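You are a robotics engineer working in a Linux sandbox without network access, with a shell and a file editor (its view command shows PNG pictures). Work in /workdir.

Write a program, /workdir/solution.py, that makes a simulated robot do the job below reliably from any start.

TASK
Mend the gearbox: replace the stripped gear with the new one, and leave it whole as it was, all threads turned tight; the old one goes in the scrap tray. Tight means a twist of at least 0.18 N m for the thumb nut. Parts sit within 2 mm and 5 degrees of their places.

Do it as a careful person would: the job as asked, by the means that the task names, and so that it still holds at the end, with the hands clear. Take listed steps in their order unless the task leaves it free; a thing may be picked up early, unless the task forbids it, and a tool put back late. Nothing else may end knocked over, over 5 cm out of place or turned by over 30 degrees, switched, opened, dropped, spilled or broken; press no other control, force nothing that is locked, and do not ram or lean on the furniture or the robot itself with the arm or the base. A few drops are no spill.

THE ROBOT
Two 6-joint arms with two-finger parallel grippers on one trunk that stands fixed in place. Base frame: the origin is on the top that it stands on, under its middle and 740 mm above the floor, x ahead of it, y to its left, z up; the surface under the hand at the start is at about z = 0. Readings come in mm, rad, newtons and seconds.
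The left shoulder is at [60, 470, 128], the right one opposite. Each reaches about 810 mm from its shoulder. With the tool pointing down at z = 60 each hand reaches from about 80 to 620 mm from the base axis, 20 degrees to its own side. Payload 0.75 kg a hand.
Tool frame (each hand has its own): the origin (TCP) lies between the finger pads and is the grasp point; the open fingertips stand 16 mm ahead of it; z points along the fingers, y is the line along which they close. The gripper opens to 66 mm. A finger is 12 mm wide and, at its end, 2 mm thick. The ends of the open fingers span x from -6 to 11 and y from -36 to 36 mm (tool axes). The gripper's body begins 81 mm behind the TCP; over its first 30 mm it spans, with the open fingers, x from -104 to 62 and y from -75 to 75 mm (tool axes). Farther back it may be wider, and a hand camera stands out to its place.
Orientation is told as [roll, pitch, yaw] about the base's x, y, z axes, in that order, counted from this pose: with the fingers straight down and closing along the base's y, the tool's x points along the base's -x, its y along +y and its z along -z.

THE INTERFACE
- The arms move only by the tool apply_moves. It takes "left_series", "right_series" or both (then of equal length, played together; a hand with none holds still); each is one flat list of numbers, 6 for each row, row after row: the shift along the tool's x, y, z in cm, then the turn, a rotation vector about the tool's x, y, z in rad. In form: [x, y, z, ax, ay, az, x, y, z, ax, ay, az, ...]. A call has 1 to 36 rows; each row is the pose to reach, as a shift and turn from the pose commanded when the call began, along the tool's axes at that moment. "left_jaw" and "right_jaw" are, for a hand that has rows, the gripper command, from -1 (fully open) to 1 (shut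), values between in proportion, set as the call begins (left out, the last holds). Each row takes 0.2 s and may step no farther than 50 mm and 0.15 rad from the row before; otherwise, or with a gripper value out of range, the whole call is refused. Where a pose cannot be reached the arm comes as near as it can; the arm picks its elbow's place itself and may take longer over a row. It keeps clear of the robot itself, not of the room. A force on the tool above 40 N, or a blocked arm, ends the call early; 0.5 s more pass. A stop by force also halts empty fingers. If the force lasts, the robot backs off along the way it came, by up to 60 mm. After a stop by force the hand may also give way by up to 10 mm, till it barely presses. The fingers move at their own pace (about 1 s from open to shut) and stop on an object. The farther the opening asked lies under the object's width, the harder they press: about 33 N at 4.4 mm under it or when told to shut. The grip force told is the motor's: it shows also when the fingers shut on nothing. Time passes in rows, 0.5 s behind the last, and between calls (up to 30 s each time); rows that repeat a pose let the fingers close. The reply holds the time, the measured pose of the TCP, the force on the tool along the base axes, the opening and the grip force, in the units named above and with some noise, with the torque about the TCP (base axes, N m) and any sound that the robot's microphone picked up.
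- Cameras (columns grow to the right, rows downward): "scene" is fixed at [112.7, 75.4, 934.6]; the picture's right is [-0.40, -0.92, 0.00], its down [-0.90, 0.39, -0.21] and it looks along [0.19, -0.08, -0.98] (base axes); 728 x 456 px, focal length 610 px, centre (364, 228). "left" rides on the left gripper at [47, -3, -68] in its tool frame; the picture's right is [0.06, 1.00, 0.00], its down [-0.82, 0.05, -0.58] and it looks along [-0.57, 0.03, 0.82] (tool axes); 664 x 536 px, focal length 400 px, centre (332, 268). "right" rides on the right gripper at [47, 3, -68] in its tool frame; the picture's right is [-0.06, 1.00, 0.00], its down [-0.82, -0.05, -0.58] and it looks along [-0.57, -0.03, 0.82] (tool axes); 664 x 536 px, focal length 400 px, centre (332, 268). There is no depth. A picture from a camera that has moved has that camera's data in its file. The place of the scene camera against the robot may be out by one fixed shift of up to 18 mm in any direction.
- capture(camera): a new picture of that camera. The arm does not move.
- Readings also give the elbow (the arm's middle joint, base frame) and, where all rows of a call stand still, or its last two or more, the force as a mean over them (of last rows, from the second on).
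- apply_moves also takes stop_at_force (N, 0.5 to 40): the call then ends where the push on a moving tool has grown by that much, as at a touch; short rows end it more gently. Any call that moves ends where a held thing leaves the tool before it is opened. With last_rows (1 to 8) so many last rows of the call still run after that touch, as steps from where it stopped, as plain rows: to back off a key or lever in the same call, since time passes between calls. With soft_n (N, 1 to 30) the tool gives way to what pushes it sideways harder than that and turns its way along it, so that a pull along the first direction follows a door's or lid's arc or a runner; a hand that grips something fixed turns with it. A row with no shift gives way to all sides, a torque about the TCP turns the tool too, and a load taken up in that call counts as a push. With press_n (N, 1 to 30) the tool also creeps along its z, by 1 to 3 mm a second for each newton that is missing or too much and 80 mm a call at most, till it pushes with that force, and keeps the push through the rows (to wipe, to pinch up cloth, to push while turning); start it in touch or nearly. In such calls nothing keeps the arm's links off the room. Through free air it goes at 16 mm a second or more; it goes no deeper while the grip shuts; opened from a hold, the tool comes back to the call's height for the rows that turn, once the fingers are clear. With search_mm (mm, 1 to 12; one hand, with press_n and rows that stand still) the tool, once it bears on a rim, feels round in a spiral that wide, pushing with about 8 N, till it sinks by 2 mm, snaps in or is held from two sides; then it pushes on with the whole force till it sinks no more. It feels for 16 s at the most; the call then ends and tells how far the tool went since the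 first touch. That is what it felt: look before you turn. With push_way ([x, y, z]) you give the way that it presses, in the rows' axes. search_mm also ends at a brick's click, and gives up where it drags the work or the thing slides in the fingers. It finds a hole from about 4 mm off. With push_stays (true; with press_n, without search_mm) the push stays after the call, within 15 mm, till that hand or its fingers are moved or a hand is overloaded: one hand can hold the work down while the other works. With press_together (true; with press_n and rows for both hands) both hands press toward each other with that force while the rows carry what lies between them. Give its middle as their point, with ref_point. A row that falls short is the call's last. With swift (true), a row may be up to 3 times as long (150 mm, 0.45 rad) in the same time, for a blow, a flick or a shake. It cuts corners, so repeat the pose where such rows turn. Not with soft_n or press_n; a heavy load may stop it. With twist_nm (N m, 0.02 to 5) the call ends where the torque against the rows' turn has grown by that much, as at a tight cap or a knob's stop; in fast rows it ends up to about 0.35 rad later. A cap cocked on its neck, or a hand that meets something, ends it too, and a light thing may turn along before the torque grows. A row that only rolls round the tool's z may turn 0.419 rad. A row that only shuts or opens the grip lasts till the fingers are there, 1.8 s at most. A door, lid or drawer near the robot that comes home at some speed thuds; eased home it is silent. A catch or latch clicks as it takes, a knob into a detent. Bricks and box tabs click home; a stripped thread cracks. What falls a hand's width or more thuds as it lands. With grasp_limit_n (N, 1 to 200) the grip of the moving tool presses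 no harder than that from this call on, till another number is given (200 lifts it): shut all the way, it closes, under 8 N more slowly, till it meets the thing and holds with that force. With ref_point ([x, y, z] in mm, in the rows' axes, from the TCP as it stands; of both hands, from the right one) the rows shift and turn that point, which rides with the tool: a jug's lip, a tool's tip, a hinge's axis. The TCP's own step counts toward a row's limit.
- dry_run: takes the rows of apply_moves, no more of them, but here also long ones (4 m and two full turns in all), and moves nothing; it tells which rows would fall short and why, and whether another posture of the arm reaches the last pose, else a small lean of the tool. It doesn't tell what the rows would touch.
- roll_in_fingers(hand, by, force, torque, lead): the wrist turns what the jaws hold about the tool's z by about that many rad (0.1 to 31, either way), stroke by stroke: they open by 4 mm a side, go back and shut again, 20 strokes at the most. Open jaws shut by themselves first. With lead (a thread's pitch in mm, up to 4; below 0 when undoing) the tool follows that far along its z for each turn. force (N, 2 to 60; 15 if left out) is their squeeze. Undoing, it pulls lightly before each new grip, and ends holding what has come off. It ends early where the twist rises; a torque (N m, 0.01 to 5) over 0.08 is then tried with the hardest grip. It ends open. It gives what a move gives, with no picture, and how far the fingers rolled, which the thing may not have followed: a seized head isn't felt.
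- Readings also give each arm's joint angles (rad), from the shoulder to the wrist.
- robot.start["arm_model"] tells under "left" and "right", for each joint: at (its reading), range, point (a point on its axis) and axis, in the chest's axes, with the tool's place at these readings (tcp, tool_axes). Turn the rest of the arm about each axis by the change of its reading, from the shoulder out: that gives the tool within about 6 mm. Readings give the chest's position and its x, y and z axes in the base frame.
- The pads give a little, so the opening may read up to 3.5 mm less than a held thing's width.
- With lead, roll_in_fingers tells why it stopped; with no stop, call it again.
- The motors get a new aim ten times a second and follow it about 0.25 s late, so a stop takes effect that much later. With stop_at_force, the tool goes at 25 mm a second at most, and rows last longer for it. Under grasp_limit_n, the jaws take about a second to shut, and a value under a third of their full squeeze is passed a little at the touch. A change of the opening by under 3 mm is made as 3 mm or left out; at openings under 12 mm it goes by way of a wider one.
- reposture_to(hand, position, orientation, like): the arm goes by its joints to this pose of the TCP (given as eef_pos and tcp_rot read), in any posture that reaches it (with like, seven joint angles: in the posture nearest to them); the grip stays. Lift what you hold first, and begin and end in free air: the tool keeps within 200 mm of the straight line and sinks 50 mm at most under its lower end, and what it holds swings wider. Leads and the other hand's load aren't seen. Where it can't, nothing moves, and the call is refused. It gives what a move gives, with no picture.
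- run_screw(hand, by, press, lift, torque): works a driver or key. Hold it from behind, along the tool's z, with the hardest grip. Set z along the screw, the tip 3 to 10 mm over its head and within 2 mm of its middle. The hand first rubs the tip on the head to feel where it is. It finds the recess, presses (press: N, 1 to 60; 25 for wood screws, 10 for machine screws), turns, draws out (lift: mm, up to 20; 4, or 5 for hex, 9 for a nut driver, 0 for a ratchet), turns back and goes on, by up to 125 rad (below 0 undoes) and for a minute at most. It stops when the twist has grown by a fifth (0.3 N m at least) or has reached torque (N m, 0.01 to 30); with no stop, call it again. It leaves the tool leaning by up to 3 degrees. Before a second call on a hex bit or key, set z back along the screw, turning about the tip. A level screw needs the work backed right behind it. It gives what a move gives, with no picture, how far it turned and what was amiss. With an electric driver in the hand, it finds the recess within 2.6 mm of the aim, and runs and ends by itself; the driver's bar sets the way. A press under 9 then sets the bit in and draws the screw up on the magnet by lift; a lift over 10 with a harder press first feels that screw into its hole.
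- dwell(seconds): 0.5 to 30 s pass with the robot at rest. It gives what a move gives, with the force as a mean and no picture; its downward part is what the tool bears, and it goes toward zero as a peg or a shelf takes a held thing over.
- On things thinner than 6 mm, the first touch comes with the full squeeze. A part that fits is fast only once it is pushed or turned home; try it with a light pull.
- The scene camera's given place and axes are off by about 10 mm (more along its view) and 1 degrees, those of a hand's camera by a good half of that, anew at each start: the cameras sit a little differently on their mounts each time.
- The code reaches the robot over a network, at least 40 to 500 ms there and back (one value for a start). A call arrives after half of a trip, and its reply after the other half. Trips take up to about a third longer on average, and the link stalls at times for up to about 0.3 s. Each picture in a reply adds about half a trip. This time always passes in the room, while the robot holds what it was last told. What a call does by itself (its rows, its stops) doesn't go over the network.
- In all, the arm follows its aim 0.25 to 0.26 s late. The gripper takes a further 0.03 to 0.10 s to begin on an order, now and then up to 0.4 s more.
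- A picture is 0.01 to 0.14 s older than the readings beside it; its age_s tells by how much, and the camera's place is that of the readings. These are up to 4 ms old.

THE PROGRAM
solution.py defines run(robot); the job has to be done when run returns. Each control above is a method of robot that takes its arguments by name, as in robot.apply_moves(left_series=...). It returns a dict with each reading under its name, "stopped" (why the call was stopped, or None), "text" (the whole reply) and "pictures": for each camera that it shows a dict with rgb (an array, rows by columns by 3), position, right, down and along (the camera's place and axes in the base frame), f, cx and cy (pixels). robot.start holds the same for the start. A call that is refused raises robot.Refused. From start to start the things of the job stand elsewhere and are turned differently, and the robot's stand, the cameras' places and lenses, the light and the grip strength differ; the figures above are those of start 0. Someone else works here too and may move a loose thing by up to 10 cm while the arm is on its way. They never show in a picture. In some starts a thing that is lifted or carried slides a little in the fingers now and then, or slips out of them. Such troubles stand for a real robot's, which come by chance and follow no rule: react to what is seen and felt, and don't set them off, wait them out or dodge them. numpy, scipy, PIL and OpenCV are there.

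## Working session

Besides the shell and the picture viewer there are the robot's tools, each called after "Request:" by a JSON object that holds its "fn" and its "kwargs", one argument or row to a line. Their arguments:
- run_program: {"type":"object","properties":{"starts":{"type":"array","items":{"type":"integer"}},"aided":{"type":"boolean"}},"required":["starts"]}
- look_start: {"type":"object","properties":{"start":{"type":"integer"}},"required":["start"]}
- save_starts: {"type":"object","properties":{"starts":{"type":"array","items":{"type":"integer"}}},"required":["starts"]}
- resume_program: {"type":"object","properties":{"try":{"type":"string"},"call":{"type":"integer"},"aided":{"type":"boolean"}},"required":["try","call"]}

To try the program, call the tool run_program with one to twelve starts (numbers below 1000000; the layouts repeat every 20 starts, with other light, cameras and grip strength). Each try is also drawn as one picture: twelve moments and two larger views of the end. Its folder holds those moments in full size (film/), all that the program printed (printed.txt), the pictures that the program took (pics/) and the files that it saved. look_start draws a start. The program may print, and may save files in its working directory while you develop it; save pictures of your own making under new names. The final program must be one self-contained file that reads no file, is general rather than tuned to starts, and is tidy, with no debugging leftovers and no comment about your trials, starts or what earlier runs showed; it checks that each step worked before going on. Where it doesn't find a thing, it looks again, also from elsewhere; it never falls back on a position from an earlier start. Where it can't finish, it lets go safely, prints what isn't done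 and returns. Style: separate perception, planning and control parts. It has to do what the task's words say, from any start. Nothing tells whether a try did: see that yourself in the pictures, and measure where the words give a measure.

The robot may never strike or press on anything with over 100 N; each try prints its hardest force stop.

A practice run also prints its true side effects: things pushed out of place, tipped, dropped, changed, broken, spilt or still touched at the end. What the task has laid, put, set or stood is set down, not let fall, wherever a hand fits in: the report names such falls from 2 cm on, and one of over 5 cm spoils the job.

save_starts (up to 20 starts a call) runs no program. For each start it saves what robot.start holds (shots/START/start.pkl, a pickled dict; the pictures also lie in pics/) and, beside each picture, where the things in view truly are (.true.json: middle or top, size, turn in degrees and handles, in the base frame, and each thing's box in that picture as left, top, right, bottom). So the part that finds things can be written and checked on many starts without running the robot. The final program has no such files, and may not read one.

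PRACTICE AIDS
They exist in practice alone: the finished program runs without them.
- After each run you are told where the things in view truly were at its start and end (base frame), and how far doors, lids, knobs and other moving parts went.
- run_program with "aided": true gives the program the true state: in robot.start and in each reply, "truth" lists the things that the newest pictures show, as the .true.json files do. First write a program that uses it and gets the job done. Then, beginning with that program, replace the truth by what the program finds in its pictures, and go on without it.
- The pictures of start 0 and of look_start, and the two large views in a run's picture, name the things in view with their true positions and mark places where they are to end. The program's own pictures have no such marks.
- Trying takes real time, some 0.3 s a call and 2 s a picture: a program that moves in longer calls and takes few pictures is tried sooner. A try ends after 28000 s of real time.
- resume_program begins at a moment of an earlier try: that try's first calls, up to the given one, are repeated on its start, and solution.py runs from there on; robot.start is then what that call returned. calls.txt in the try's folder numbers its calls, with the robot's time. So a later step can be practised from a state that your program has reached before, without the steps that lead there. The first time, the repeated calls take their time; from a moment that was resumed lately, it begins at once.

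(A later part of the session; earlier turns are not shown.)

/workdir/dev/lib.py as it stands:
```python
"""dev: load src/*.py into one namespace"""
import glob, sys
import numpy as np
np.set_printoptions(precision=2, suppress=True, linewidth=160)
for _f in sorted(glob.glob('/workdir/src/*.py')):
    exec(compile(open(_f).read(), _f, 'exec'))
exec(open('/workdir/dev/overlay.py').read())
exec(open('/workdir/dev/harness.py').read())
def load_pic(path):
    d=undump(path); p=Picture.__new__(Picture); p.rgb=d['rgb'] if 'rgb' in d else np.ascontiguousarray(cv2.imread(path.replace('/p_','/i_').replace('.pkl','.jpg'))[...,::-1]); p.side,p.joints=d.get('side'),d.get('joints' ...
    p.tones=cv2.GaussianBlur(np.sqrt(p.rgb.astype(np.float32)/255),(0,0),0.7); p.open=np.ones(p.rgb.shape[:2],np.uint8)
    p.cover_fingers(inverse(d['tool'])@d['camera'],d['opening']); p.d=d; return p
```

```bash
cd /workdir; cat src/40_bench.py; cat dev/rp.py dev/pt.py dev/b.sh dev/build.py
```

```text
# =====================================================================
# Perception: what is known of the bench
# =====================================================================

class Bench:
    """Where the gearbox and the parts are, kept up to date from the hand cameras' pictures."""
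    MIDDLE = flat_pose(320, 0, 0, -np.pi / 2)
    XS, YS = np.arange(70, 560, 3.0), np.arange(-480, 480, 3.0)

    def __init__(self, start):
        chains = {side: Chain(start["arm_model"][side], np.array(start["chest position"])) for side in SIDES}
        mounts = {side: inverse(read_pose(start, side)) @ Picture(start["pictures"][side]).camera for side in SIDES}
        self.calibration = Calibration(chains, mounts)
        self.calibration.put_gearbox(self.MIDDLE)
        self.nuts = [Part(side + " nut", NUT, "brass", flat_pose(x, 0, 93), True) for side, x in zip(SIDES, STUDS)]
        self.bar = Part("bar", BAR, "grey", flat_pose(0, 0, POST_TOP), True)
        self.red = Part("red gear", HUB_GEAR, "red", flat_pose(PINS[2], 0, 63), True)
        self.blue = Part("blue gear", PINION_GEAR, "blue", flat_pose(PINS[1], 0, 55), True)
        self.old = Part("stripped gear", WORN_GEAR, "brass", flat_pose(PINS[0], 0, 47), True)
        self.new = Part("new gear", PINION_GEAR, "white", self.old.seat, place=self.MIDDLE, lost=True)
        self.tray = Part("scrap tray", TRAY, "red", place=self.MIDDLE, lost=True)
        self.parts = [*self.nuts, self.bar, self.red, self.blue, self.old, self.new, self.tray]
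        self.levels = np.full((len(self.XS), len(self.YS)), np.nan)

    @property
    def gearbox(self):
        return self.calibration.gearbox()

    def pose_of(self, part):
        return self.gearbox @ part.seat if part.seated else part.place

    def aim_picture(self, picture):
        """Give a picture the camera's pose as it is now believed to be."""
        picture.camera = self.calibration.camera(picture.side, picture.joints)
        return picture

    def tool_in(self, picture):
        return self.calibration.tool(picture.side, picture.joints)

    def see_fingers(self, picture, opening):
        """Learn how the camera sits on the hand from the fingers' outline."""
        def predict(state):
            return inverse(self.calibration.mount(picture.side, state))
        expected, doubt = self.calibration.expect(predict)
        fit = fit_shapes(picture, finger_shapes(opening), expected, doubt)
        if fit.share > 0.8:
            self.calibration.learn(predict, doubt, fit)
        return fit.share > 0.8

    def gearbox_shapes(self, picture, without=None):
        shapes = list(HOUSING)
        for part in self.parts:
            if part.seated and part is not without:
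                shapes.append(Placed(part.kind.shapes, part.seat, shown=part.kind is BAR))
                if part.kind is NUT:
                    shapes.append(Rod(part.seat[0, 3], 0, 13.5, part.seat[2, 3], part.seat[2, 3] + 21, shown=()))
            elif part.grip is not None and part is not without:
                shapes.append(Placed(part.kind.shapes, inverse(self.gearbox) @ self.tool_in(picture) @ part.grip, False))
            elif part.place is not None and part is not without and not part.lost and self.over_gearbox(part.place, 20):
                shapes.append(Placed(part.kind.shapes, inverse(self.gearbox) @ part.place, False))
        return shapes

    def gearbox_colours(self):
        colours = list(HOUSING_COLOURS)
        for part in self.parts:
            if part.seated:
                name, height, points = part.face
                colours.append((name, height + part.seat[2, 3], points + part.seat[:2, 3]))
        return colours

    def gearbox_in_view(self, picture):
        """Whether enough of the gearbox's outline is in a picture to tell where it is."""
        points, _ = visible_edges(picture, self.gearbox_shapes(picture), inverse(picture.camera) @ self.gearbox)
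        return len(points) > 55

    def see_gearbox(self, picture, reach=130, swing=0.8):
        """Fit the gearbox where it is expected, else search for it; learn from the fit."""
        calibration, shapes = self.calibration, self.gearbox_shapes(picture)

        def predict(state):
            return inverse(calibration.camera(picture.side, picture.joints, state)) @ calibration.gearbox(state)

        def sound(fit, count=40):
            return fit.share > 0.7 and fit.count > count and fit.cost < 30

        expected, belief = calibration.expect(predict)
        doubt, fit = belief, None
        if belief[0, 0] + belief[1, 1] < 9 ** 2:
            fit = fit_shapes(picture, shapes, expected, doubt)
        if fit is None or not sound(fit, 20):
            doubt = spread(5, 5, *np.minimum(np.sqrt(np.diag(belief)[2:5]), (8, 0.04, 0.04)), 0.05)
            guesses = search_colours(picture, self.gearbox_colours(), self.gearbox, reach,
                                     np.arange(-swing, swing, 0.07), cell=4.0, count=2)
            starts = [inverse(picture.camera) @ guess for guess, score in guesses if score > 0.3]
            fit = max((fit_shapes(picture, shapes, start, doubt) for start in starts + [expected]),
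                      key=lambda fit: sound(fit) * fit.merit * min(fit.count, 150))
            if not sound(fit):
                return False
            gone = change_between(expected, fit.seen)
            if gone @ np.linalg.solve(belief + fit.doubt, gone) > 25:
                calibration.gearbox_moved(3 + np.linalg.norm(gone[:2]) + 100 * abs(gone[5]))
        calibration.learn(predict, doubt, fit)
        self.aim_picture(picture)
        return True

    def screens(self, picture, part, where):
        """The shapes that may hide a part, in its own frame."""
        return [Placed(self.gearbox_shapes(picture, part), inverse(where) @ self.gearbox, shown=False)]

    def solids(self, without):
        """All that a hand has to keep off, in the base frame."""
        return [Placed(HOUSING, self.gearbox)] + [
            Placed(part.kind.walls or part.kind.shapes, self.pose_of(part))
            for part in self.parts if part is not without and part.grip is None and not part.lost]

    def fit_part(self, picture, part, expected, sigmas):
        """The part's pose in the base frame, if the picture shows it near the expected one."""
        others = self.screens(picture, part, expected)
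        fit = fit_thing(picture, part.kind, inverse(picture.camera) @ expected, spread(*sigmas), others)
        where = picture.camera @ fit.seen
        name, height, points = part.face
        points = lifted(points, height + 0.5 if where[2, 2] > 0.8 else part.kind.waist)
        points = points[~others[0].hides(carry(inverse(expected), picture.camera[:3, 3]), points)]
        match = picture.colour_at(name + " or glare", carry(where, points), np.nan)
        coloured = np.isfinite(match).sum() > 2 and np.nanmean(match) > 0.35
        return where if coloured and fit.share > part.kind.share and fit.count > 25 and fit.cost < 30 else None

    def see_lying(self, picture, part, sigma):
        """Measure a loose part anew, about sigma from where it was last seen."""
        lean = min(0.01 + sigma / 100, part.kind.lean) + min(0.3 * np.sin(tilt_of(part.place)), 0.08)
        where = self.fit_part(picture, part, part.place, (sigma, sigma, sigma, lean, lean, sigma / 100))
        if where is not None:
            part.place = where
        return where is not None

    def see_held(self, picture, part):
        """Measure how a part sits in the fingers; it may have slid or swung between them."""
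        tool = self.tool_in(picture)
        for wide in (1, 4):
            sigmas = wide * np.array([1.2, 1.2, 1.0, 0.015, 0.025, 0.015])
            where = self.fit_part(picture, part, tool @ part.grip, sigmas)
            if where is not None:
                part.grip = inverse(tool) @ where
                return True
        return False

    def find_lying(self, pictures, part, reach):
        """Search pictures for a part that lies on the board or the table, within reach of its last place."""
        turns = (0.0,) if part.kind.teeth else np.arange(-np.pi / 2, np.pi / 2, 0.06)
        near = flat_pose(*part.place[:2, 3], BOARD_TOP, yaw_of(part.place))
        cell, lean = min(3.0, part.kind.size[1] / 6), part.kind.lean
        twins = [other.place[:2, 3] for other in self.parts if other is not part and other.colour == part.colour
                 and other.place is not None and not other.lost]
        found = [(score - np.linalg.norm(guess[:3, 3] - picture.camera[:3, 3]) / 2000, guess, picture)
                 for picture in map(self.aim_picture, pictures)
                 for guess, score in search_colours(picture, part.colours("green or wood"), near, reach, turns, cell)
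                 if score > 0.55 and guess[0, 3] < self.XS[-1] and not self.over_gearbox(guess)
                 and all(np.linalg.norm(twin - guess[:2, 3]) > 25 for twin in twins)]
        for _, guess, picture in sorted(found, key=lambda entry: -entry[0]):
            where = self.fit_part(picture, part, guess, (4, 4, 5, lean, lean, 0.05))
            if where is not None:
                part.place, part.lost = where, False
                return True
        return False

    def guess_poses(self, pictures, part, middle, reach):
        """Rough poses near a point, any way up and on top of anything, at which the pictures may show a part."""
        random, count, kind = np.random.default_rng(int(abs(middle).sum())), 24000, part.kind
        offsets = random.normal(0, reach, (20 * count, 2)) * np.sqrt(random.random((20 * count, 1)))
        places = np.c_[middle[:2] + offsets, random.uniform(2, STUD_TOP + 10, 20 * count)]
        beside = np.abs(carry(inverse(self.gearbox), places))[:, :2] > np.add((123, 62), kind.size[0] / 2)
        places[beside.any(1), 2] *= 0.4
        matches = np.array([picture.colour_at(part.colour, places + (4, 4, 0), np.nan) for picture in pictures])
        weights = (np.nansum(matches, 0) / (np.isfinite(matches).sum(0) + 0.3)) ** 3 + 1e-9
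        for twin in self.parts:
            if twin is not part and twin.colour == part.colour and twin.grip is None and not twin.lost:
                weights *= np.linalg.norm(places - twin.kind.middle_of(self.pose_of(twin)), axis=1) > 15
        places = places[random.choice(len(places), count, p=weights / weights.sum())]
        leans = random.normal(size=(count, 3)) * ((1, 1, 0) if kind.teeth else (0.9, 0.3, 0)) * random.random((count, 1))
        yaws = yaw_of(part.place) + random.normal(0, 0.8, (count, 1)) * random.random((count, 1))
        axes = (Rotation.from_rotvec(yaws * Z) * Rotation.from_rotvec(leans)).as_matrix()
        return search_poses(pictures, part, places, axes, random)

    def weigh_pose(self, pictures, part, where, lean):
        """Fit a part to several pictures in turn; give the fit's merit and the pose."""
        kind, doubt, merit = part.kind, spread(4, 4, 4, lean, lean, 0.05), -5.0 * len(pictures) * (lean > 0.1)
        for count, picture in enumerate(pictures * 2):
            others, seen = self.screens(picture, part, where), inverse(picture.camera) @ where
            if count < len(pictures):
                fit = refine(picture, kind.shapes + others, seen, doubt, seen, (8, 5.5, 4, 2.5, 1.5)[2 * bool(count):])
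            else:
                fit = fit_thing(picture, kind, seen, doubt, others)
                merit += fit.count * (fit.share - 0.55) - fit.cost
                merit += 400 * plain_underside(picture, fit.seen, others) if kind in GEARS else 0
            where, doubt = picture.camera @ fit.seen, fit.doubt + spread(0.8, 0.8, 0.8, lean / 10, lean / 10, 0.02)
        return merit, where

    def see_astray(self, pictures, part, guess):
        """Measure a part near a rough pose, trying each way that it may lie."""
        kind = part.kind
        ways = [(guess[:3, :3], 0.2), (levelled(guess)[:3, :3], 0.01)]
        if kind in GEARS:
            ways += [(guess[:3, :3] @ turn(0.25 * way), 0.2) for way in (X, Y, -X, -Y)]
        if kind.teeth:
            ways += [(axes @ turn(np.pi * X), lean) for axes, lean in ways]
        if kind is NUT:
            ways += [(turn(k * np.pi / 6 * Z) @ turn(np.pi / 2 * X), 0.2) for k in range(12)]
        if kind is BAR:
            ways += [(guess[:3, :3] @ turn(roll * X), 0.2) for roll in (-0.8, -0.4, 0.4, 0.8, 1.4)]
        starts = [(pose(kind.middle_of(guess), axes) @ pose(-kind.waist * Z), lean) for axes, lean in ways]
        where = max((self.weigh_pose(pictures, part, *start) for start in starts), key=lambda result: result[0])[1]
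        if kind is BAR and where[2, 2] < 0:
            where = where @ pose(kind.size[2] * Z, turn(np.pi * X))
        if kind.teeth:
            where = where @ flat_pose(0, 0, 0, np.arctan2(where[2, 1], where[2, 0]))
        if sum(self.fit_part(picture, part, where, (1.5, 1.5, 1.5, 0.03, 0.03, 0.02)) is not None for picture in pictures) < 2:
            return False
        part.place, part.lost = where, False
        part.astray |= tilt_of(where) > 0.15 or where[2, 3] > 2 * BOARD_TOP
        return True

    def see_seated(self, picture, part):
        """Whether the part is in its place in the gearbox; a nut may stand anywhere along its thread."""
        seat, play = self.gearbox @ part.seat, THREAD_LENGTH / 2 * (part.kind is NUT)
        where = self.fit_part(picture, part, shifted(seat, play * Z), (1, 1, 3, 0.02, 0.02, 0.01))
        return where is not None and self.off_seat(part, shifted(where, -play * Z)) < 2.5 + play

    def over_gearbox(self, where, margin=0.0):
        return bool(np.all(np.abs(carry(inverse(self.gearbox), where[:3, 3])[:2]) < np.array([113, 52]) + margin))

    def housing_gaps(self, slide=0.0):
        """How far each cell of the ground map is from the housing."""
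        grid = level_grid(self.XS, self.YS, 2 * BOARD_TOP)
        return Placed(HOUSING, shifted(self.gearbox, slide)).gaps(grid.reshape(-1, 3)).reshape(self.levels.shape)

    def in_tray(self, part):
        if part.place is None or part.lost or self.tray.lost:
            return False
        return np.abs(carry(inverse(self.tray.place), part.place[:3, 3])[:2]).max() < 25

    def off_seat(self, part, where):
        """How far the farthest point of a part's underside is from where it belongs."""
        seat = self.gearbox @ part.seat
        rim = lifted(square(1, 1) * part.kind.size[:2], 0)
        if part.kind.teeth:
            where, rim = turned_like(where, seat), rim / np.sqrt(2)
        return np.linalg.norm(carry(where, rim) - carry(seat, rim), axis=1).max()

    def block(self, spot):
        """Note that the ground about a spot is not bare after all."""
        self.levels[np.linalg.norm(level_grid(self.XS, self.YS, spot[2, 3]) - spot[:3, 3], axis=-1) < 30] = np.nan

    def map_ground(self, pictures):
        """Find where the board, or the table beside it, is bare."""
        def seen_as(name, z):
            grid = level_grid(self.XS, self.YS, z)
            views = [picture.colour_at(name, grid, 0) * (np.linalg.norm(grid - picture.camera[:3, 3], axis=-1) < 600)
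                     for picture in map(self.aim_picture, pictures)]
            return cv2.morphologyEx((np.max(views, axis=0) > 0.6).astype(np.uint8), cv2.MORPH_CLOSE, np.ones((2, 2)))
        green, wood = seen_as("green", BOARD_TOP), seen_as("wood", 0.0)
        solid = cv2.findNonZero(cv2.morphologyEx(green, cv2.MORPH_OPEN, np.ones((7, 7))))
        if solid is not None:
            board = cv2.fillConvexPoly(np.zeros_like(green), cv2.boxPoints(cv2.minAreaRect(solid)).astype(np.int32), 1)
            self.levels[(wood > 0) & (cv2.dilate(board, np.ones((5, 5))) == 0)] = 0.0
            self.levels[(green > 0) & (board > 0)] = BOARD_TOP
"""dev: rp.py run lo hi : compact replies"""
import sys,re
run,lo,hi=sys.argv[1],int(sys.argv[2]),int(sys.argv[3]); L=open('/workdir/runs/%s/replies.txt'%run).read().split('\n')
for i,l in enumerate(L):
    m=re.match(r'#(\d+) (\w+) (.*)',l)
    if m and lo<=int(m[1])<=hi:
        if m[2]=='capture': continue
        r=L[i+1]; g=lambda k:(re.search(k+r': (\[.*?\]|\S+)',r) or [0,''])[1].replace(' ','')
        c=re.search(r'(\d+) rows last \[(.*?)\]',m[3]); c='%sr %s'%(c[1],','.join('%.2g'%float(x) for x in c[2].split(','))) if c else m[2][:5]
        j=re.search(r"jaw': (\S{1,5})",m[3]); x=' '.join(s for s in r.split(' | ') if s.startswith(('stopped','heard')))
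        print(m[1],c if len(sys.argv)>4 else c.split()[0],'j'+j[1] if j else '',g('eef_pos'),'F',g('wrist_force'),'T',g('ft_torque'),'w',g('gripper_width'),'q6',g('joint angles').split(',')[-1][:-1],x[:70])
"""dev: pt.py run name n1 n2 ... : truth against belief, in the gearbox's frame"""
exec(open('/workdir/dev/lib.py').read())
run,name=sys.argv[1:3]; lo,hi=map(int,sys.argv[3:5])
for n in range(lo,hi+1):
    f='runs/%s/p_%03d.pkl'%(run,n)
    if not os.path.exists(f): continue
    p=undump(f); T=[t for t in p['truth'] if t['name']==name]; bar=[t for t in p['truth'] if t['name']=='gearbox housing']
    held=[q for q in p['parts'] if q[3] is not None]
    o=''
    if held: w=inverse(p['box'])@p['tool']@held[0][3]; o='belief %s tilt %s'%(w[:3,3],np.degrees(w[:2,2]).round(1))
    print(n,o,'tool',carry(inverse(p['box']),p['tool'][:3,3]).round(1),[(t['centre'],t.get('tilt')) for t in T])
#!/bin/sh
# dev/b.sh [folder call [last step]] : traced build
if [ -n "$1" ] && [ "$1" != - ]; then R="('$1',$2)"; else R=None; fi
echo "RESUME=$R; LAST_STEP=${3:-99}" > /tmp/opts.py
python3 /workdir/dev/build.py /tmp/opts.py /workdir/dev/trace.py
import sys,glob
parts=sorted(glob.glob('/workdir/src/*.py'))
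if len(sys.argv)>1: parts+=['/workdir/dev/harness.py']+sys.argv[1:]
open('/workdir/solution.py','w').write(''.join(open(p).read() for p in parts))
compile(open('/workdir/solution.py').read(),'solution.py','exec')
```

```bash
cd /workdir; for s in 219 206 209; do echo == $s; python3 dev/rp.py 038_start$s 31 50 1 | cut -c1-200; done; grep -a -n "^#3[1-9] \|^#4[0-9] " runs/038_start219/trace.txt | cut -c1-200 | head -30
```

```text
== 219
31 1r 0,0,0,0,0,0  [362.1,148.4,168.7] F [-0.5,0.8,0.0] T [-0.01,-0.03,-0.05] w 66.0 q6 2.311 
32 36r 6,-0.34,-0.1,-0.016,0.018,-3.1 j-0.50 [364.9,90.4,170.2] F [-4.5,5.3,-2.3] T [-0.01,-0.1,0.07] w 50.0 q6 -0.728 
33 2r -0,0,0,-0,0,-0 j-0.50 [365.0,90.3,170.3] F [-3.8,3.9,-2.7] T [-0.01,-0.02,0.06] w 50.0 q6 -0.73 
35 5r 0.35,-0.09,3.7,0.011,0.011,-0.015  [363.6,89.7,137.2] F [1.6,-1.5,1.2] T [0.07,0.03,-0.02] w 50.0 q6 -0.73 
37 7r 0.43,0.4,3,0.0037,0.007,-0.013  [362.7,90.3,108.4] F [0.6,-0.9,1.3] T [0.02,0.04,-0.08] w 50.0 q6 -0.73 
38 3r -0.19,0.17,-0.19,-0.0074,-0.0031,0.00088  [362.2,91.4,105.5] F [-3.1,4.1,-0.4] T [-0.04,-0.06,-0.02] w 50.0 q6 -0.73 
39 3r -0.12,-0.02,-1.1,-0.012,-0.02,-0.01  [362.2,90.7,106.7] F [-1.5,1.5,-1.6] T [-0.02,-0.05,-0.09] w 50.0 q6 -0.719 
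40 3r 0.049,0.062,0.42,0.0034,0.012,0.017  [363.0,91.2,106.7] F [-2.8,3.0,-2.3] T [-0.04,-0.02,0.05] w 50.0 q6 -0.723 
41 1r -0.014,0.0071,-0.0081,-0.00029,-0.00098,-0.0076  [363.1,91.1,106.9] F [-2.4,3.3,-1.5] T [-0.06,0.02,0.02] w 50.0 q6 -0.723 
42 4r 0,0,0,0,0,0 j1.0} [362.2,91.0,107.2] F [-3.6,2.7,1.1] T [-0.05,-0.03,-0.01] w 29.6 q6 -0.723 
43 19r -3.6,-2.3,0.39,0.0086,0.0025,0.0024  [361.9,89.0,107.0] F [-9.9,30.1,2.5] T [0.1,0.03,-0.55] w 29.6 q6 -0.67 
44 1r 3.3,2.2,-0.39,0.0031,0.053,-0.034  [362.4,88.6,106.7] F [2.7,-3.1,3.6] T [0.14,0.04,-0.14] w 29.6 q6 -0.672 
45 3r 0,0,0,0,0,0 j-0.50 [363.2,88.1,106.2] F [3.1,-3.5,0.5] T [0.08,-0.03,0.02] w 49.6 q6 -0.672 
46 4r -0.12,-0.12,-4.4,-0.018,-0.023,0.0078  [363.7,88.0,142.2] F [-0.3,0.6,-2.9] T [-0.02,-0.04,-0.01] w 49.6 q6 -0.672 
47 10r 5.5,-4.2,-7.2,0.024,-0.029,-0.68 j-1.0} [326.9,136.4,224.4] F [4.2,-5.2,1.2] T [-0.01,-0.08,-0.04] w 65.6 q6 -0.012 
49 12r 0.96,6.1,4.4,-0.0051,-0.012,0.71 j-0.32 [362.4,181.1,175.4] F [4.3,-4.7,0.8] T [0.02,0.05,0.04] w 43.6 q6 -0.857 
== 206
31 1r 0,0,0,0,0,0  [321.5,154.7,174.5] F [1.0,-1.8,-0.7] T [-0.01,0.07,-0.02] w 66.0 q6 2.395 
32 36r 6.2,-1.3,1.4,-0.0087,0.0092,3 j-0.50 [332.3,94.9,163.7] F [-3.9,4.9,-1.1] T [-0.03,-0.02,0.02] w 50.0 q6 -0.515 
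34 5r 0.14,-0.14,3.4,0.004,0.0045,-0.0027  [332.1,93.7,134.2] F [1.0,-1.0,1.0] T [0.05,0.02,-0.07] w 50.0 q6 -0.513 
36 7r 0.13,0.15,3,0.0021,0.0035,-0.0078  [331.5,93.8,105.2] F [1.1,-0.5,1.9] T [0.02,0.04,0.02] w 50.0 q6 -0.513 
37 3r -0.14,0.086,0.0066,-0.0052,-0.0043,0.0014  [331.7,93.4,102.2] F [0.0,0.8,1.3] T [0.03,0.04,-0.01] w 50.0 q6 -0.513 
38 3r -0.098,0.039,-0.63,-0.0024,-0.0057,0.00018  [331.0,94.5,104.8] F [-1.9,3.0,-1.1] T [-0.05,-0.03,-0.01] w 50.0 q6 -0.513 
39 3r 0.043,-0.015,0.064,-0.0011,0.0016,-0.00017  [331.3,94.0,104.9] F [-0.7,0.9,0.1] T [0.05,0.01,0.03] w 50.0 q6 -0.513 
40 3r -0.0065,-0.0024,-0.011,-0.00067,-0.0016,3e-05  [332.3,93.2,105.0] F [1.3,-1.8,0.1] T [0.03,0.05,-0.03] w 50.0 q6 -0.513 
41 3r 0.13,-0.034,0.18,0.0021,0.0061,-2e-05  [332.3,93.4,104.1] F [0.0,-1.0,-0.5] T [-0.01,-0.02,-0.02] w 50.0 q6 -0.513 
42 1r -0.13,0.087,-0.11,-0.003,-0.0074,0.0021  [331.9,93.2,104.1] F [-1.6,2.1,0.0] T [0.06,-0.03,0.03] w 50.0 q6 -0.513 
43 4r 0,0,0,0,0,0 j1.0} [331.7,92.1,104.1] F [-1.3,2.6,-0.8] T [-0.15,-0.1,0.01] w 29.6 q6 -0.513 
44 15r -2.6,-2,0.31,0.004,0.0014,0.00045  [331.9,90.4,103.5] F [-7.5,24.9,7.3] T [0.08,0.07,-0.33] w 29.6 q6 -0.464 
45 1r 2.3,2,-0.24,-0.0053,0.045,-0.031  [332.0,90.3,103.4] F [0.5,1.5,2.1] T [0.12,0.01,0.0] w 29.6 q6 -0.464 
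46 3r 0,0,0,0,0,0 j-0.50 [331.9,90.0,103.5] F [0.3,-0.2,0.4] T [0.07,-0.04,0.05] w 49.6 q6 -0.466 
47 4r 0.096,0.0062,-4.1,-0.0046,-0.011,-0.0019  [331.9,90.5,133.2] F [-0.1,-0.4,-2.4] T [-0.01,-0.02,0.0] w 49.6 q6 -0.464 
48 9r 6.1,-2.3,-8.3,0.02,-0.034,-0.55 j-1.0} [300.4,142.4,224.0] F [1.2,-2.7,-0.3] T [-0.01,-0.05,-0.03] w 65.6 q6 0.049 
50 10r 1.8,4.9,5,-0.0072,-0.01,0.57 j-0.32 [326.8,184.8,176.7] F [2.6,-4.3,0.6] T [0.06,0.02,0.02] w 43.6 q6 -0.63 
== 209
31 1r 0,0,0,0,0,0  [321.9,-31.4,169.7] F [-0.9,2.4,0.5] T [0.01,0.02,-0.04] w 65.9 q6 2.279 
32 24r -33,17,-21,-0.3,-0.049,1.2  [267.8,371.0,278.7] F [2.7,-2.3,2.1] T [-0.04,-0.03,0.04] w 65.9 q6 0.398 
33 16r -5.4,30,10,-0.0022,-0.03,-1.2 j-0.50 [318.1,-103.3,159.6] F [-2.8,-4.4,-2.2] T [0.03,-0.06,-0.1] w 50.0 q6 -0.194 
35 5r 0.13,0.38,3.7,-0.0035,0.01,-0.0023  [318.8,-102.1,128.0] F [1.3,1.0,2.3] T [-0.09,-0.01,0.03] w 50.0 q6 -0.194 
37 6r -0.11,0.23,2.6,-0.00071,-0.0034,-0.0065  [317.4,-101.4,101.8] F [1.0,-0.2,2.3] T [-0.04,0.03,0.03] w 50.0 q6 -0.194 
38 3r -0.16,-0.36,-0.61,0.0095,-0.01,0.014  [317.7,-102.2,101.5] F [-1.1,-1.8,0.0] T [0.06,0.01,0.1] w 50.0 q6 -0.188 
39 3r -0.1,0.03,0.036,0.0016,-0.007,-0.007  [318.2,-101.9,101.4] F [-1.0,-1.3,-1.4] T [-0.06,0.04,0.04] w 50.0 q6 -0.188 
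40 1r 0.091,-0.0093,0.011,-0.0013,0.0059,7e-05  [318.3,-101.3,101.6] F [0.1,0.0,0.3] T [-0.06,0.06,0.02] w 50.0 q6 -0.188 
41 4r 0,0,0,0,0,0 j1.0} [318.2,-101.8,101.7] F [-2.2,-3.0,-0.3] T [0.1,-0.22,0.03] w 29.5 q6 -0.188 
42 14r 3,0.42,0.18,-0.0028,0.00087,0.0017  [310.2,-113.7,101.6] F [13.1,21.0,-0.5] T [0.04,0.08,-0.04] w 29.5 q6 -0.187 
43 1r -1.6,-0.1,-0.17,0.0079,-0.043,-0.0036  [310.2,-113.7,101.7] F [-0.9,-1.6,0.2] T [0.21,-0.08,-0.07] w 29.5 q6 -0.188 
44 3r 0,0,0,0,0,0 j-0.50 [310.0,-113.5,101.7] F [-0.4,-1.0,0.2] T [-0.07,0.04,-0.05] w 49.6 q6 -0.188 
45 4r -0.23,-0.39,-4.2,0.0031,-0.012,0.011  [310.5,-113.5,135.1] F [-0.4,-0.4,-3.0] T [0.07,-0.02,-0.04] w 49.6 q6 -0.188 
46 6r 4.8,-0.34,-8.1,-0.0076,0.044,0.19 j-1.0} [288.6,-156.0,218.5] F [-0.5,0.7,-1.8] T [0.04,-0.06,0.04] w 65.7 q6 -0.037 
48 11r -14,2.7,4.8,-0.0012,0.002,-0.18 j-0.32 [349.8,-27.2,174.4] F [-5.3,-7.9,-4.0] T [0.05,-0.08,-0.04] w 43.5 q6 -0.159 
50 5r 0.092,0.24,3.2,0.0027,0.0019,-0.0045  [348.7,-25.9,132.4] F [6.0,8.8,1.9] T [-0.04,0.03,-0.04] w 43.5 q6 -0.159 
22:#31 t88 == STEP 1 take_out left nut CK
23:#31 t88 > draw_near
24:#31 t88   choose_slide = [-19.6 -29.    0. ]
25:#31 t88   choose_grasp bar = left [ 0.   0.  17.5] None
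26:#34 t98   see_gearbox  = True [0.98 n262 c0 d(0.0 -0.2 -0.1|-0.1 0.0)]
27:#36 t100   see_gearbox  = True [0.98 n250 c1 d(0.1 -0.2 0.0|-0.0 0.1)]
28:#40 t107   settle 3 0.56 stretch 525
29:#41 t108   settle 0 0.19 stretch 526
30:#45 t117 > find_gearbox
31:#48 t121   see_gearbox  300 3.14 = True [0.97 n442 c1 d(3.6 -0.8 0.2|0.0 -0.0)]
32:#48 t121   choose_grasp left nut None = left [ 0.   0.  19.5] None
33:#48 t121 > pick_up left nut left [ 0.   0.  19.5]
```

```bash
cd /workdir; python3 dev/pt.py 038_start219 "gearbox housing" 25 55; python3 dev/pt.py 038_start219 "gearbox housing" 150 175;  python3 dev/pt.py 038_start209 "gearbox housing" 25 55; cat runs/038_start219/printed.txt | tail -20
```

```text
25  tool [-37.1 -20.9 183.4] [([379.0, 74.0, 58.0], 0)]
27  tool [-70.6   5.9 186.2] [([379.0, 74.0, 58.0], 0)]
30  tool [-58.3  -0.1 167. ] [([379.0, 74.0, 58.0], 0)]
34  tool [  1.1   2.6 166.3] [([379.0, 74.0, 58.0], 0)]
36  tool [  1.7   1.2 133.3] [([379.0, 74.0, 58.0], 0)]
48  tool [-43.3 -35.  221.5] [([380.0, 73.0, 58.0], 0)]
50  tool [-93.1  -0.4 172.5] [([380.0, 73.0, 58.0], 0)]
52  tool [-95.4   0.6 141.2] [([380.0, 73.0, 58.0], 0)]
154  tool [ -98.1 -101.5   76.9] [([380.0, 73.0, 58.0], 0)]
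158  tool [  1.1   3.6 167.2] [([380.0, 73.0, 58.0], 0)]
160  tool [  1.2   2.  132.7] [([380.0, 73.0, 58.0], 0)]
172  tool [-43.3 -37.  222. ] [([380.0, 70.0, 58.0], 0)]
175  tool [ 93.5   0.6 174.3] [([380.0, 70.0, 58.0], 0)]
25  tool [-57.1 -41.6 184.5] [([324.0, -116.0, 58.0], 0)]
27  tool [-85.9 -17.8 184.4] [([324.0, -116.0, 58.0], 0)]
30  tool [-76.7 -20.5 168.2] [([324.0, -116.0, 58.0], 0)]
34  tool [  1.1   0.3 160.3] [([324.0, -116.0, 58.0], 0)]
36  tool [ -0.1   0.6 128.9] [([324.0, -116.0, 58.0], 0)]
47  tool [ 51.7  -3.9 218.7] [([316.0, -127.0, 58.0], 0)]
49  tool [-94.1   1.2 175.8] [([316.0, -127.0, 58.0], 0)]
51  tool [-94.3  -1.4 133.5] [([316.0, -127.0, 58.0], 0)]
Setback: the part slipped out of the fingers.
Setback: the part slipped out of the fingers.
real 1512 s
```

```bash
cd /workdir; cat runs/037_start199/printed.txt | tail; grep -a -n "STEP\|!!" runs/037_start199/trace.txt | cut -c1-160 | tail -30
```

```text
Setback: the part slipped out of the fingers.
Setback: the fingers closed to 0.0 mm, not to 23.7 mm.
Setback: the right nut is out of reach.
Setback: the right nut is out of reach.
Setback: the right nut is out of reach.
Setback: the right nut is out of reach.
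Setback: the right nut is out of reach.
Setback: the right nut is out of reach.
Not done: fit the right nut
real 1470 s
3:#1 t2 == STEP 0 survey CK
22:#31 t74 == STEP 1 take_out left nut CK
75:#144 t249 == STEP 2 take_out right nut CK
126:#254 t420 !! lay_aside the part slipped out of the fingers
153:#295 t502 == STEP 3 take_out bar CK
165:#315 t537 !! lay_aside the part slipped out of the fingers
186:#353 t619 == STEP 4 take_out red gear CK
199:#378 t656 == STEP 5 take_out blue gear CK
212:#403 t696 == STEP 6 scrap stripped gear CK
241:#450 t772 == STEP 7 put_in new gear CK
249:#469 t801 !! pick_up the part slipped out of the fingers
289:#541 t931 == STEP 8 put_in blue gear CK
309:#575 t978 == STEP 9 put_in red gear CK
329:#607 t1024 == STEP 10 put_in bar CK
351:#649 t1079 == STEP 11 put_in left nut CK
418:#780 t1277 == STEP 12 put_in right nut CK
447:#854 t1381 !! regrip the fingers closed to 0.0 mm, not to 23.7 mm
449:#856 t1385 !! choose_grasp the right nut is out of reach
451:#858 t1389 !! choose_grasp the right nut is out of reach
453:#860 t1392 !! choose_grasp the right nut is out of reach
455:#862 t1396 !! choose_grasp the right nut is out of reach
457:#864 t1398 !! choose_grasp the right nut is out of reach
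459:#866 t1402 !! choose_grasp the right nut is out of reach
```

```bash
cd /workdir; for s in 219 239; do echo == $s; grep -a "settle" runs/038_start$s/trace.txt | awk '$NF>570' | awk '{printf "%s:%s/%s/%s ", $1,$4,$5,$NF}' ; echo; done; for s in 202 208; do echo == $s; grep -a -B12 "did not get round" runs/038_start$s/trace.txt | cut -c1-150; done
```

```text
== 219
#184:6/1.03/586 #191:4/0.48/585 #192:0/0.06/586 #200:1/0.62/586 #201:0/0.15/585 #211:3/0.70/586 #212:0/0.19/585 #225:6/0.74/586 #226:0/0.30/584 #233:0/0.69/586 #234:0/0.53/584 #247:6/1.51/587 #248:0/0.13/585 #258:3/0.63/587 #259:0/1.44/587 #269:3/0.32/587 #270:0/0.41/587 #732:1/0.45/590 #737:4/0.47/591 #748:3/0.59/587 #749:0/1.71/588 #756:0/0.44/586 #757:0/0.12/587 #766:2/0.60/586 #767:0/1.52/588 #778:4/0.70/586 #779:0/0.87/587 #792:6/1.00/585 #794:1/1.04/587 #807:6/0.46/585 #808:0/0.52/585 #817:2/0.37/585 #818:0/0.55/585 #837:5/0.50/585 #838:0/0.12/584 
== 239
#169:5/0.66/587 #175:3/0.45/587 #176:0/1.12/586 #186:3/0.66/587 #187:0/1.92/588 #195:1/0.33/587 #196:0/1.07/587 #207:4/0.66/588 #208:0/0.23/587 #221:6/0.82/588 #222:0/0.52/587 #234:5/0.68/588 #235:0/0.43/588 #244:2/0.42/589 #245:0/0.42/588 #254:2/0.61/589 #255:0/0.54/588 #816:5/0.74/591 #823:6/0.40/591 #836:5/0.55/588 #837:0/1.87/586 #850:6/1.25/588 #851:0/0.35/586 #862:4/0.67/587 #863:0/0.94/586 #876:6/1.13/587 #877:0/0.89/586 #885:1/0.63/587 #886:0/0.26/586 #893:0/0.46/587 #894:0/0.34/586 #907:6/1.70/586 #908:0/0.25/586 #928:6/1.28/586 #929:0/0.40/587 
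== 202
#738 t1421   settle 0 0.37 stretch 558
#739 t1423   regrip right nut -2.90 = 3.97
#740 t1427   roll -2.90 -> 2.89 True twist 0.10
#745 t1435   see_gearbox  = True [0.91 n138 c2 d(0.1 0.3 0.2|0.2 -0.0)]
#745 t1435   fit_part  right nut [298.7  -0.8  96. ]  = [299.3  -1.2  95.9] [0.97 n173 c0 d(0.4 0.6 -0.1|0.0 0.1)]
#751 t1445   settle 6 0.65 stretch 559
#752 t1446   settle 0 0.38 stretch 556
#753 t1448   regrip right nut -2.90 = 3.04
#754 t1452   roll -2.90 -> 2.88 True twist 0.07
#759 t1459   see_gearbox  = True [0.91 n132 c1 d(-0.1 -0.0 0.1|0.1 0.0)]
#759 t1459   fit_part  right nut [298.6  -0.7  96. ]  = [299.2  -1.   95.1] [0.96 n171 c0 d(0.3 0.6 -0.9|-0.0 0.2)]
#765 t1469   settle 6 3.48 stretch 558
#765 t1469 !! regrip the fingers did not get round the right nut
== 208
#169 t364   see_gearbox  = True [0.97 n426 c0 d(0.4 -0.3 0.0|-0.1 -0.0)]
#171 t368   see_gearbox  = True [0.96 n408 c2 d(-0.3 0.4 0.1|-0.0 -0.0)]
#178 t379   settle 6 1.84 stretch 562
#178 t379 > unscrew right nut
#181 t382   see_gearbox  = True [0.93 n98 c1 d(0.4 -0.4 0.3|-0.1 0.0)]
#181 t382   fit_part  right nut [391.2 -55.3  96. ]  = [391.2 -55.2  93. ] [0.98 n171 c1 d(-0.0 0.0 -3.0|0.1 0.2)]
#185 t389   settle 4 0.52 stretch 562
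#186 t390   settle 0 0.06 stretch 562
#187 t392   regrip right nut 2.90 = 0.00
#193 t403   see_gearbox  = True [0.94 n96 c1 d(0.2 0.0 0.3|-0.0 0.0)]
#193 t403   fit_part  right nut [391.4 -55.4  96. ]  = [391.4 -55.3  94. ] [0.97 n171 c1 d(-0.1 0.0 -2.0|0.1 0.1)]
#199 t412   settle 6 3.34 stretch 562
#199 t412 !! regrip the fingers did not get round the right nut
```

```bash
cd /workdir; sed -n 418,450p runs/037_start199/trace.txt | cut -c1-170; python3 dev/rp.py 037_start199 835 856 1 | cut -c1-190
```

```text
#780 t1277 == STEP 12 put_in right nut CK
#780 t1277   choose_grasp right nut  = right [ 0.   0.  19.5] None
#780 t1277 > pick_up right nut right [ 0.   0.  19.5]
#785 t1292   fit_part  right nut [287.6 -70.7  11.7]  = [287.7 -70.7  11.7] [0.93 n115 c0 d(0.1 -0.1 0.1|0.0 0.0)]
#787 t1294   fit_part  right nut [287.7 -70.7  11.7]  = [287.4 -70.7  11.5] [0.99 n173 c0 d(-0.4 0.0 -0.2|0.1 -0.0)]
#792 t1301   settle 4 0.65 stretch 470
#793 t1302   settle 0 0.74 stretch 470
#796 t1306   fit_part  right nut [287.6 -72.2 117. ]  = [288.  -73.  116.5] [0.98 n121 c1 d(0.5 -0.7 -0.5|-0.2 -0.5)]
#796 t1306 > fit_on right nut
#798 t1310   fit_part  right nut [368.   -9.7 120.5]  = [367.9  -9.7 120.5] [1.00 n121 c0 d(-0.0 -0.1 0.0|-0.0 0.2)]
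#798 t1310   see_gearbox  = True [0.94 n324 c2 d(0.1 0.6 -0.4|-0.1 -0.1)]
#805 t1319   settle 6 5.64 stretch 593
#806 t1319   fit_part  right nut [370.8  -7.1  99.7]  = [370.8  -7.   99.7] [0.99 n121 c0 d(-0.0 0.1 -0.0|0.3 0.1)]
#806 t1319   see_gearbox  = True [0.90 n306 c3 d(-0.1 -0.4 -0.1|-0.1 -0.1)]
#812 t1326   settle 6 4.74 stretch 594
#814 t1328   fit_part  right nut [371.1  -6.6  99.2]  = [371.1  -6.5  99.2] [0.99 n121 c0 d(-0.0 0.1 -0.0|0.0 -0.0)]
#814 t1328   see_gearbox  = True [0.90 n307 c1 d(0.2 -0.2 0.1|-0.0 -0.0)]
#815 t1329 > let_go right nut
#817 t1332 > screw_down right nut
#820 t1335   see_gearbox  = True [0.95 n122 c2 d(0.8 -0.8 0.0|-0.1 0.0)]
#820 t1335   fit_part  right nut [370.9  -7.2  96. ]  = [370.8  -6.8  99. ] [0.96 n171 c1 d(-0.4 -0.2 3.0|0.2 0.2)]
#826 t1342   settle 6 2.45 stretch 589
#833 t1350   settle 6 4.17 stretch 589
#834 t1352   regrip right nut -2.90 = 5.95
#835 t1357   roll -2.90 -> 2.89 True twist 0.08
#840 t1364   see_gearbox  = True [0.72 n131 c18 d(-0.7 3.5 -0.1|-0.0 -0.0)]
#840 t1364   fit_part  right nut [376.5  -6.7  96. ]  = [376.9  -6.8  97.5] [0.95 n66 c0 d(0.1 0.3 1.5|0.1 0.1)]
#846 t1371   settle 6 33.09 stretch 592
#853 t1379   settle 6 4.96 stretch 592
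#854 t1381 !! regrip the fingers closed to 0.0 mm, not to 23.7 mm
#854 t1381 > recover
#856 t1385 !! choose_grasp the right nut is out of reach
#856 t1385 > recover
835 15r 0,0,0.15,0,0,-0.48  [370.8,-10.0,122.7] F [4.4,4.9,4.5] T [-0.12,-0.13,0.07] w 21.8 q6 2.887 
836 1r 0.34,0.25,0.11,-0.0071,0.022,-0.011  [370.9,-9.9,122.7] F [-1.5,-3.3,3.9] T [-0.2,0.02,0.0] w 21.8 q6 2.894 
837 3r 0,0,0,0,0,0 j-0.05 [370.5,-10.2,122.8] F [-3.7,-4.6,-1.3] T [0.04,-0.03,-0.01] w 34.8 q6 2.894 
838 15r 0,0,0,0,0,0.49  [346.9,6.2,124.6] F [-7.4,0.0,0.2] T [-0.02,0.05,-0.1] w 34.1 q6 -2.894 
839 1r 0,0,0,0,0,0  [347.0,6.1,124.6] F [-8.2,-1.0,-0.7] T [0.02,-0.02,-0.06] w 34.1 q6 -2.901 
841 3r -0.24,0.69,0.8,-0.0092,-0.057,-0.044  [346.9,5.5,124.5] F [-9.3,-2.0,5.5] T [0.03,-0.19,-0.05] w 33.6 q6 -2.958 
842 3r -0.16,0.042,0.82,-0.0031,-0.017,0.0064  [346.9,5.4,124.4] F [-8.3,1.3,10.1] T [-0.01,-0.24,0.1] w 33.6 q6 -2.958 
843 3r 0.00073,0.0056,0.24,-0.00066,-0.0036,-1e-05  [346.9,5.4,124.4] F [-5.2,6.3,14.9] T [-0.16,-0.23,0.04] w 33.6 q6 -2.958 
844 3r 0.00012,0.004,0.16,-0.00054,-0.0029,7e-05  [347.1,5.6,124.3] F [-5.1,8.4,16.3] T [-0.22,-0.25,-0.04] w 33.6 q6 -2.957 
845 3r 0.0013,0.0048,0.21,-0.00047,-0.0026,0.0014  [347.1,5.7,124.3] F [-7.5,2.6,15.3] T [-0.1,-0.36,-0.02] w 33.6 q6 -2.957 
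846 3r -0.00062,0.0035,0.14,-0.00054,-0.0029,0.00016  [347.2,5.8,124.3] F [-9.7,-1.2,14.7] T [-0.14,-0.32,-0.01] w 33.6 q6 -2.957 
847 1r -0.24,-3.5,-1.6,0.033,0.05,-0.058  [347.7,9.3,121.2] F [1.3,0.8,3.2] T [-0.06,-0.04,0.01] w 34.8 q6 -2.957 
848 3r 0.14,0.0024,-0.41,-0.0053,0.0087,-0.0007  [347.8,10.5,119.7] F [2.1,4.5,4.5] T [-0.1,0.02,0.01] w 34.8 q6 -2.957 
849 3r -0.11,0.042,-1.1,0.013,0.018,0.0013  [346.8,9.2,119.5] F [6.1,9.6,1.3] T [0.01,-0.05,0.03] w 34.8 q6 -2.957 
850 3r 0.21,0.0094,0.92,-0.016,-0.007,-0.0023  [346.9,9.4,119.5] F [-4.9,-4.2,-1.3] T [0.08,0.0,0.04] w 34.8 q6 -2.955 
851 3r 0.11,-0.028,-0.2,0.00096,0.0057,-0.00022  [348.6,9.6,122.4] F [-6.7,-9.2,-2.5] T [0.06,0.01,-0.03] w 34.8 q6 -2.955 
852 3r 0.079,0.08,-0.11,0.015,0.0015,0.0056  [349.3,10.1,122.6] F [-3.7,-5.3,-1.8] T [-0.06,-0.04,-0.02] w 34.8 q6 -2.955 
853 3r -0.28,-0.076,-0.88,-0.0034,0.0075,-0.00083  [349.4,10.0,122.5] F [5.2,7.1,0.2] T [0.0,0.03,0.04] w 34.8 q6 -2.953 
854 4r 0,0,0,0,0,0 j1.0} [348.9,9.2,121.6] F [6.3,9.8,1.0] T [-0.03,0.07,0.0] w 0.0 q6 -2.953 
855 3r 0,0,0,0,0,0 j-0.09 [347.2,9.3,122.0] F [-3.3,-5.5,-1.8] T [0.05,-0.02,-0.02] w 36.0 q6 -2.953 
856 5r 0.41,-0.27,0.59,0.002,-0.02,-0.0057  [349.5,13.7,128.3] F [-5.2,-9.2,-3.0] T [0.06,-0.01,-0.04] w 36.0 q6 -2.953 
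```

```bash
cd /workdir; python3 dev/rp.py 038_start208 186 202 1 | cut -c1-190; python3 dev/rp.py 038_start202 753 768 1 | cut -c1-190
```

```text
186 1r 0.015,0.0094,-0.016,-0.00067,-0.00042,-0.00047  [394.0,-47.1,113.4] F [0.2,1.5,-0.2] T [-0.02,0.04,0.02] w 44.0 q6 2.894 
187 4r 0,0,0,0,0,0 j1.0} [394.3,-47.2,113.4] F [0.7,1.3,-0.5] T [-0.05,0.09,0.03] w 24.0 q6 2.894 
188 15r 0,0,0,0,0,0.48  [394.5,-47.3,113.9] F [-0.7,0.0,0.5] T [0.14,0.19,-0.09] w 24.0 q6 -2.897 
189 1r 0.03,0.05,-0.058,0.0038,0.0021,0.011  [394.5,-47.3,113.9] F [-0.4,0.5,-0.3] T [0.09,0.16,0.0] w 24.0 q6 -2.899 
190 3r 0,0,0,0,0,0 j-0.20 [394.8,-47.0,113.9] F [1.9,4.2,1.4] T [-0.02,0.07,0.01] w 40.0 q6 -2.899 
191 15r 0,0,0,0,0,-0.48  [394.4,-47.5,113.3] F [2.2,2.9,0.5] T [-0.07,0.02,0.03] w 40.0 q6 2.896 
192 1r 0,0,0,0,0,0  [394.5,-47.2,113.3] F [2.9,5.2,0.9] T [-0.07,0.06,0.04] w 40.0 q6 2.897 
194 3r -0.091,-0.032,0.06,-0.0003,-0.0029,-0.0071  [393.4,-47.7,112.7] F [-0.4,-0.6,-1.2] T [0.03,-0.1,-0.02] w 40.0 q6 2.897 
195 3r 0.42,0.18,-0.55,-0.0081,0.018,-0.00072  [395.7,-46.1,117.3] F [-3.7,-4.0,-1.3] T [0.09,0.0,0.0] w 40.0 q6 2.897 
196 3r -0.6,-0.25,1.4,0.012,-0.043,-0.00037  [394.3,-48.1,112.8] F [-0.6,-1.1,1.6] T [0.03,0.01,0.04] w 40.0 q6 2.897 
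197 3r 0.28,0.15,-1.1,-0.0057,0.027,0.0011  [395.1,-47.0,113.8] F [4.0,5.6,1.6] T [-0.06,0.03,0.02] w 40.0 q6 2.897 
198 3r -0.3,-0.1,0.38,0.0021,-0.013,-0.0014  [393.1,-49.0,109.5] F [2.3,3.3,-0.6] T [0.02,-0.04,-0.01] w 40.0 q6 2.897 
199 3r 0.28,0.058,-0.42,-0.0014,0.013,0.0018  [392.9,-49.6,110.1] F [-1.6,-2.2,-2.9] T [0.02,-0.02,-0.04] w 40.0 q6 2.897 
200 3r 0,0,0,0,0,0 j-0.57 [393.0,-49.4,111.1] F [-0.6,-2.1,-1.5] T [0.06,-0.04,0.0] w 52.0 q6 2.897 
201 6r -0.18,0.16,-3.3,-0.0017,0.0038,0.0059  [392.5,-50.0,140.7] F [-0.3,-1.0,-3.4] T [-0.01,-0.03,-0.04] w 52.0 q6 2.897 
202 36r 0.23,0.37,-1.6,-0.03,-0.014,2.8 j-0.32 [394.6,-47.6,168.2] F [-1.2,-1.4,-0.4] T [0.05,0.04,-0.1] w 44.0 q6 -0.559 
753 4r 0,0,0,0,0,0 j1.0} [297.7,3.9,117.3] F [1.5,0.0,-0.1] T [-0.01,-0.03,-0.03] w 23.5 q6 -2.904 
754 15r 0,0,0.15,0,0,-0.48  [298.2,4.0,116.8] F [-0.8,-0.8,0.6] T [0.04,-0.19,0.07] w 23.5 q6 2.883 
755 1r -0.077,0.033,-0.068,-0.0013,-0.0042,-0.012  [298.2,4.0,116.8] F [1.2,3.0,0.1] T [0.0,-0.04,-0.02] w 23.5 q6 2.89 
756 3r 0,0,0,0,0,0 j-0.20 [298.5,3.6,116.9] F [-0.1,-0.1,-0.7] T [0.04,-0.01,0.04] w 39.4 q6 2.89 
757 15r 0,0,0,0,0,0.49  [297.9,4.2,117.0] F [1.7,2.2,-0.6] T [-0.02,-0.07,-0.05] w 39.4 q6 -2.894 
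758 1r 0,0,0,0,0,0  [297.8,4.1,117.1] F [0.4,1.6,-0.4] T [0.02,-0.06,-0.04] w 39.4 q6 -2.899 
760 3r 0.11,-0.067,-0.035,0.0045,0.0073,0.0071  [298.1,4.6,116.0] F [1.2,2.5,-1.1] T [0.03,-0.03,0.0] w 39.4 q6 -2.899 
761 3r -0.014,0.0052,0.11,0.0012,-0.00034,8e-05  [298.2,4.7,116.1] F [1.5,3.6,0.2] T [-0.04,0.03,0.02] w 39.4 q6 -2.899 
762 3r -0.054,0.018,-0.0093,-0.00085,-0.0014,4e-05  [298.2,4.7,115.7] F [3.0,6.7,3.1] T [-0.03,0.03,0.02] w 39.4 q6 -2.899 
763 3r 0.17,-0.05,0.36,-0.0046,-0.018,0.00032  [297.8,4.0,117.8] F [-3.5,-7.0,-0.9] T [0.04,-0.02,-0.06] w 39.4 q6 -2.899 
764 3r -0.1,0.003,0.46,9e-05,-0.0037,-0.00012  [298.2,4.6,114.8] F [-2.3,-5.3,-0.4] T [0.03,0.0,-0.03] w 39.4 q6 -2.899 
765 3r 0.22,-0.0058,-1.2,0.0022,0.02,0.0021  [299.0,5.9,122.0] F [-2.5,-5.6,-2.6] T [0.06,0.0,-0.04] w 39.4 q6 -2.899 
766 3r 0,0,0,0,0,0 j-0.55 [299.9,7.6,122.4] F [1.4,1.4,0.3] T [-0.03,0.04,-0.01] w 51.6 q6 -2.899 
767 5r 0.38,0.036,-3.1,0.0072,0.028,0.0015  [300.1,8.3,143.9] F [0.3,0.0,-1.8] T [0.05,-0.02,-0.03] w 51.6 q6 -2.899 
768 31r -0.23,-0.24,-1.9,-0.062,0.0061,2.6 j-0.32 [298.0,5.3,174.5] F [-3.7,-6.5,-3.0] T [0.01,-0.08,0.04] w 43.5 q6 -0.332 
```

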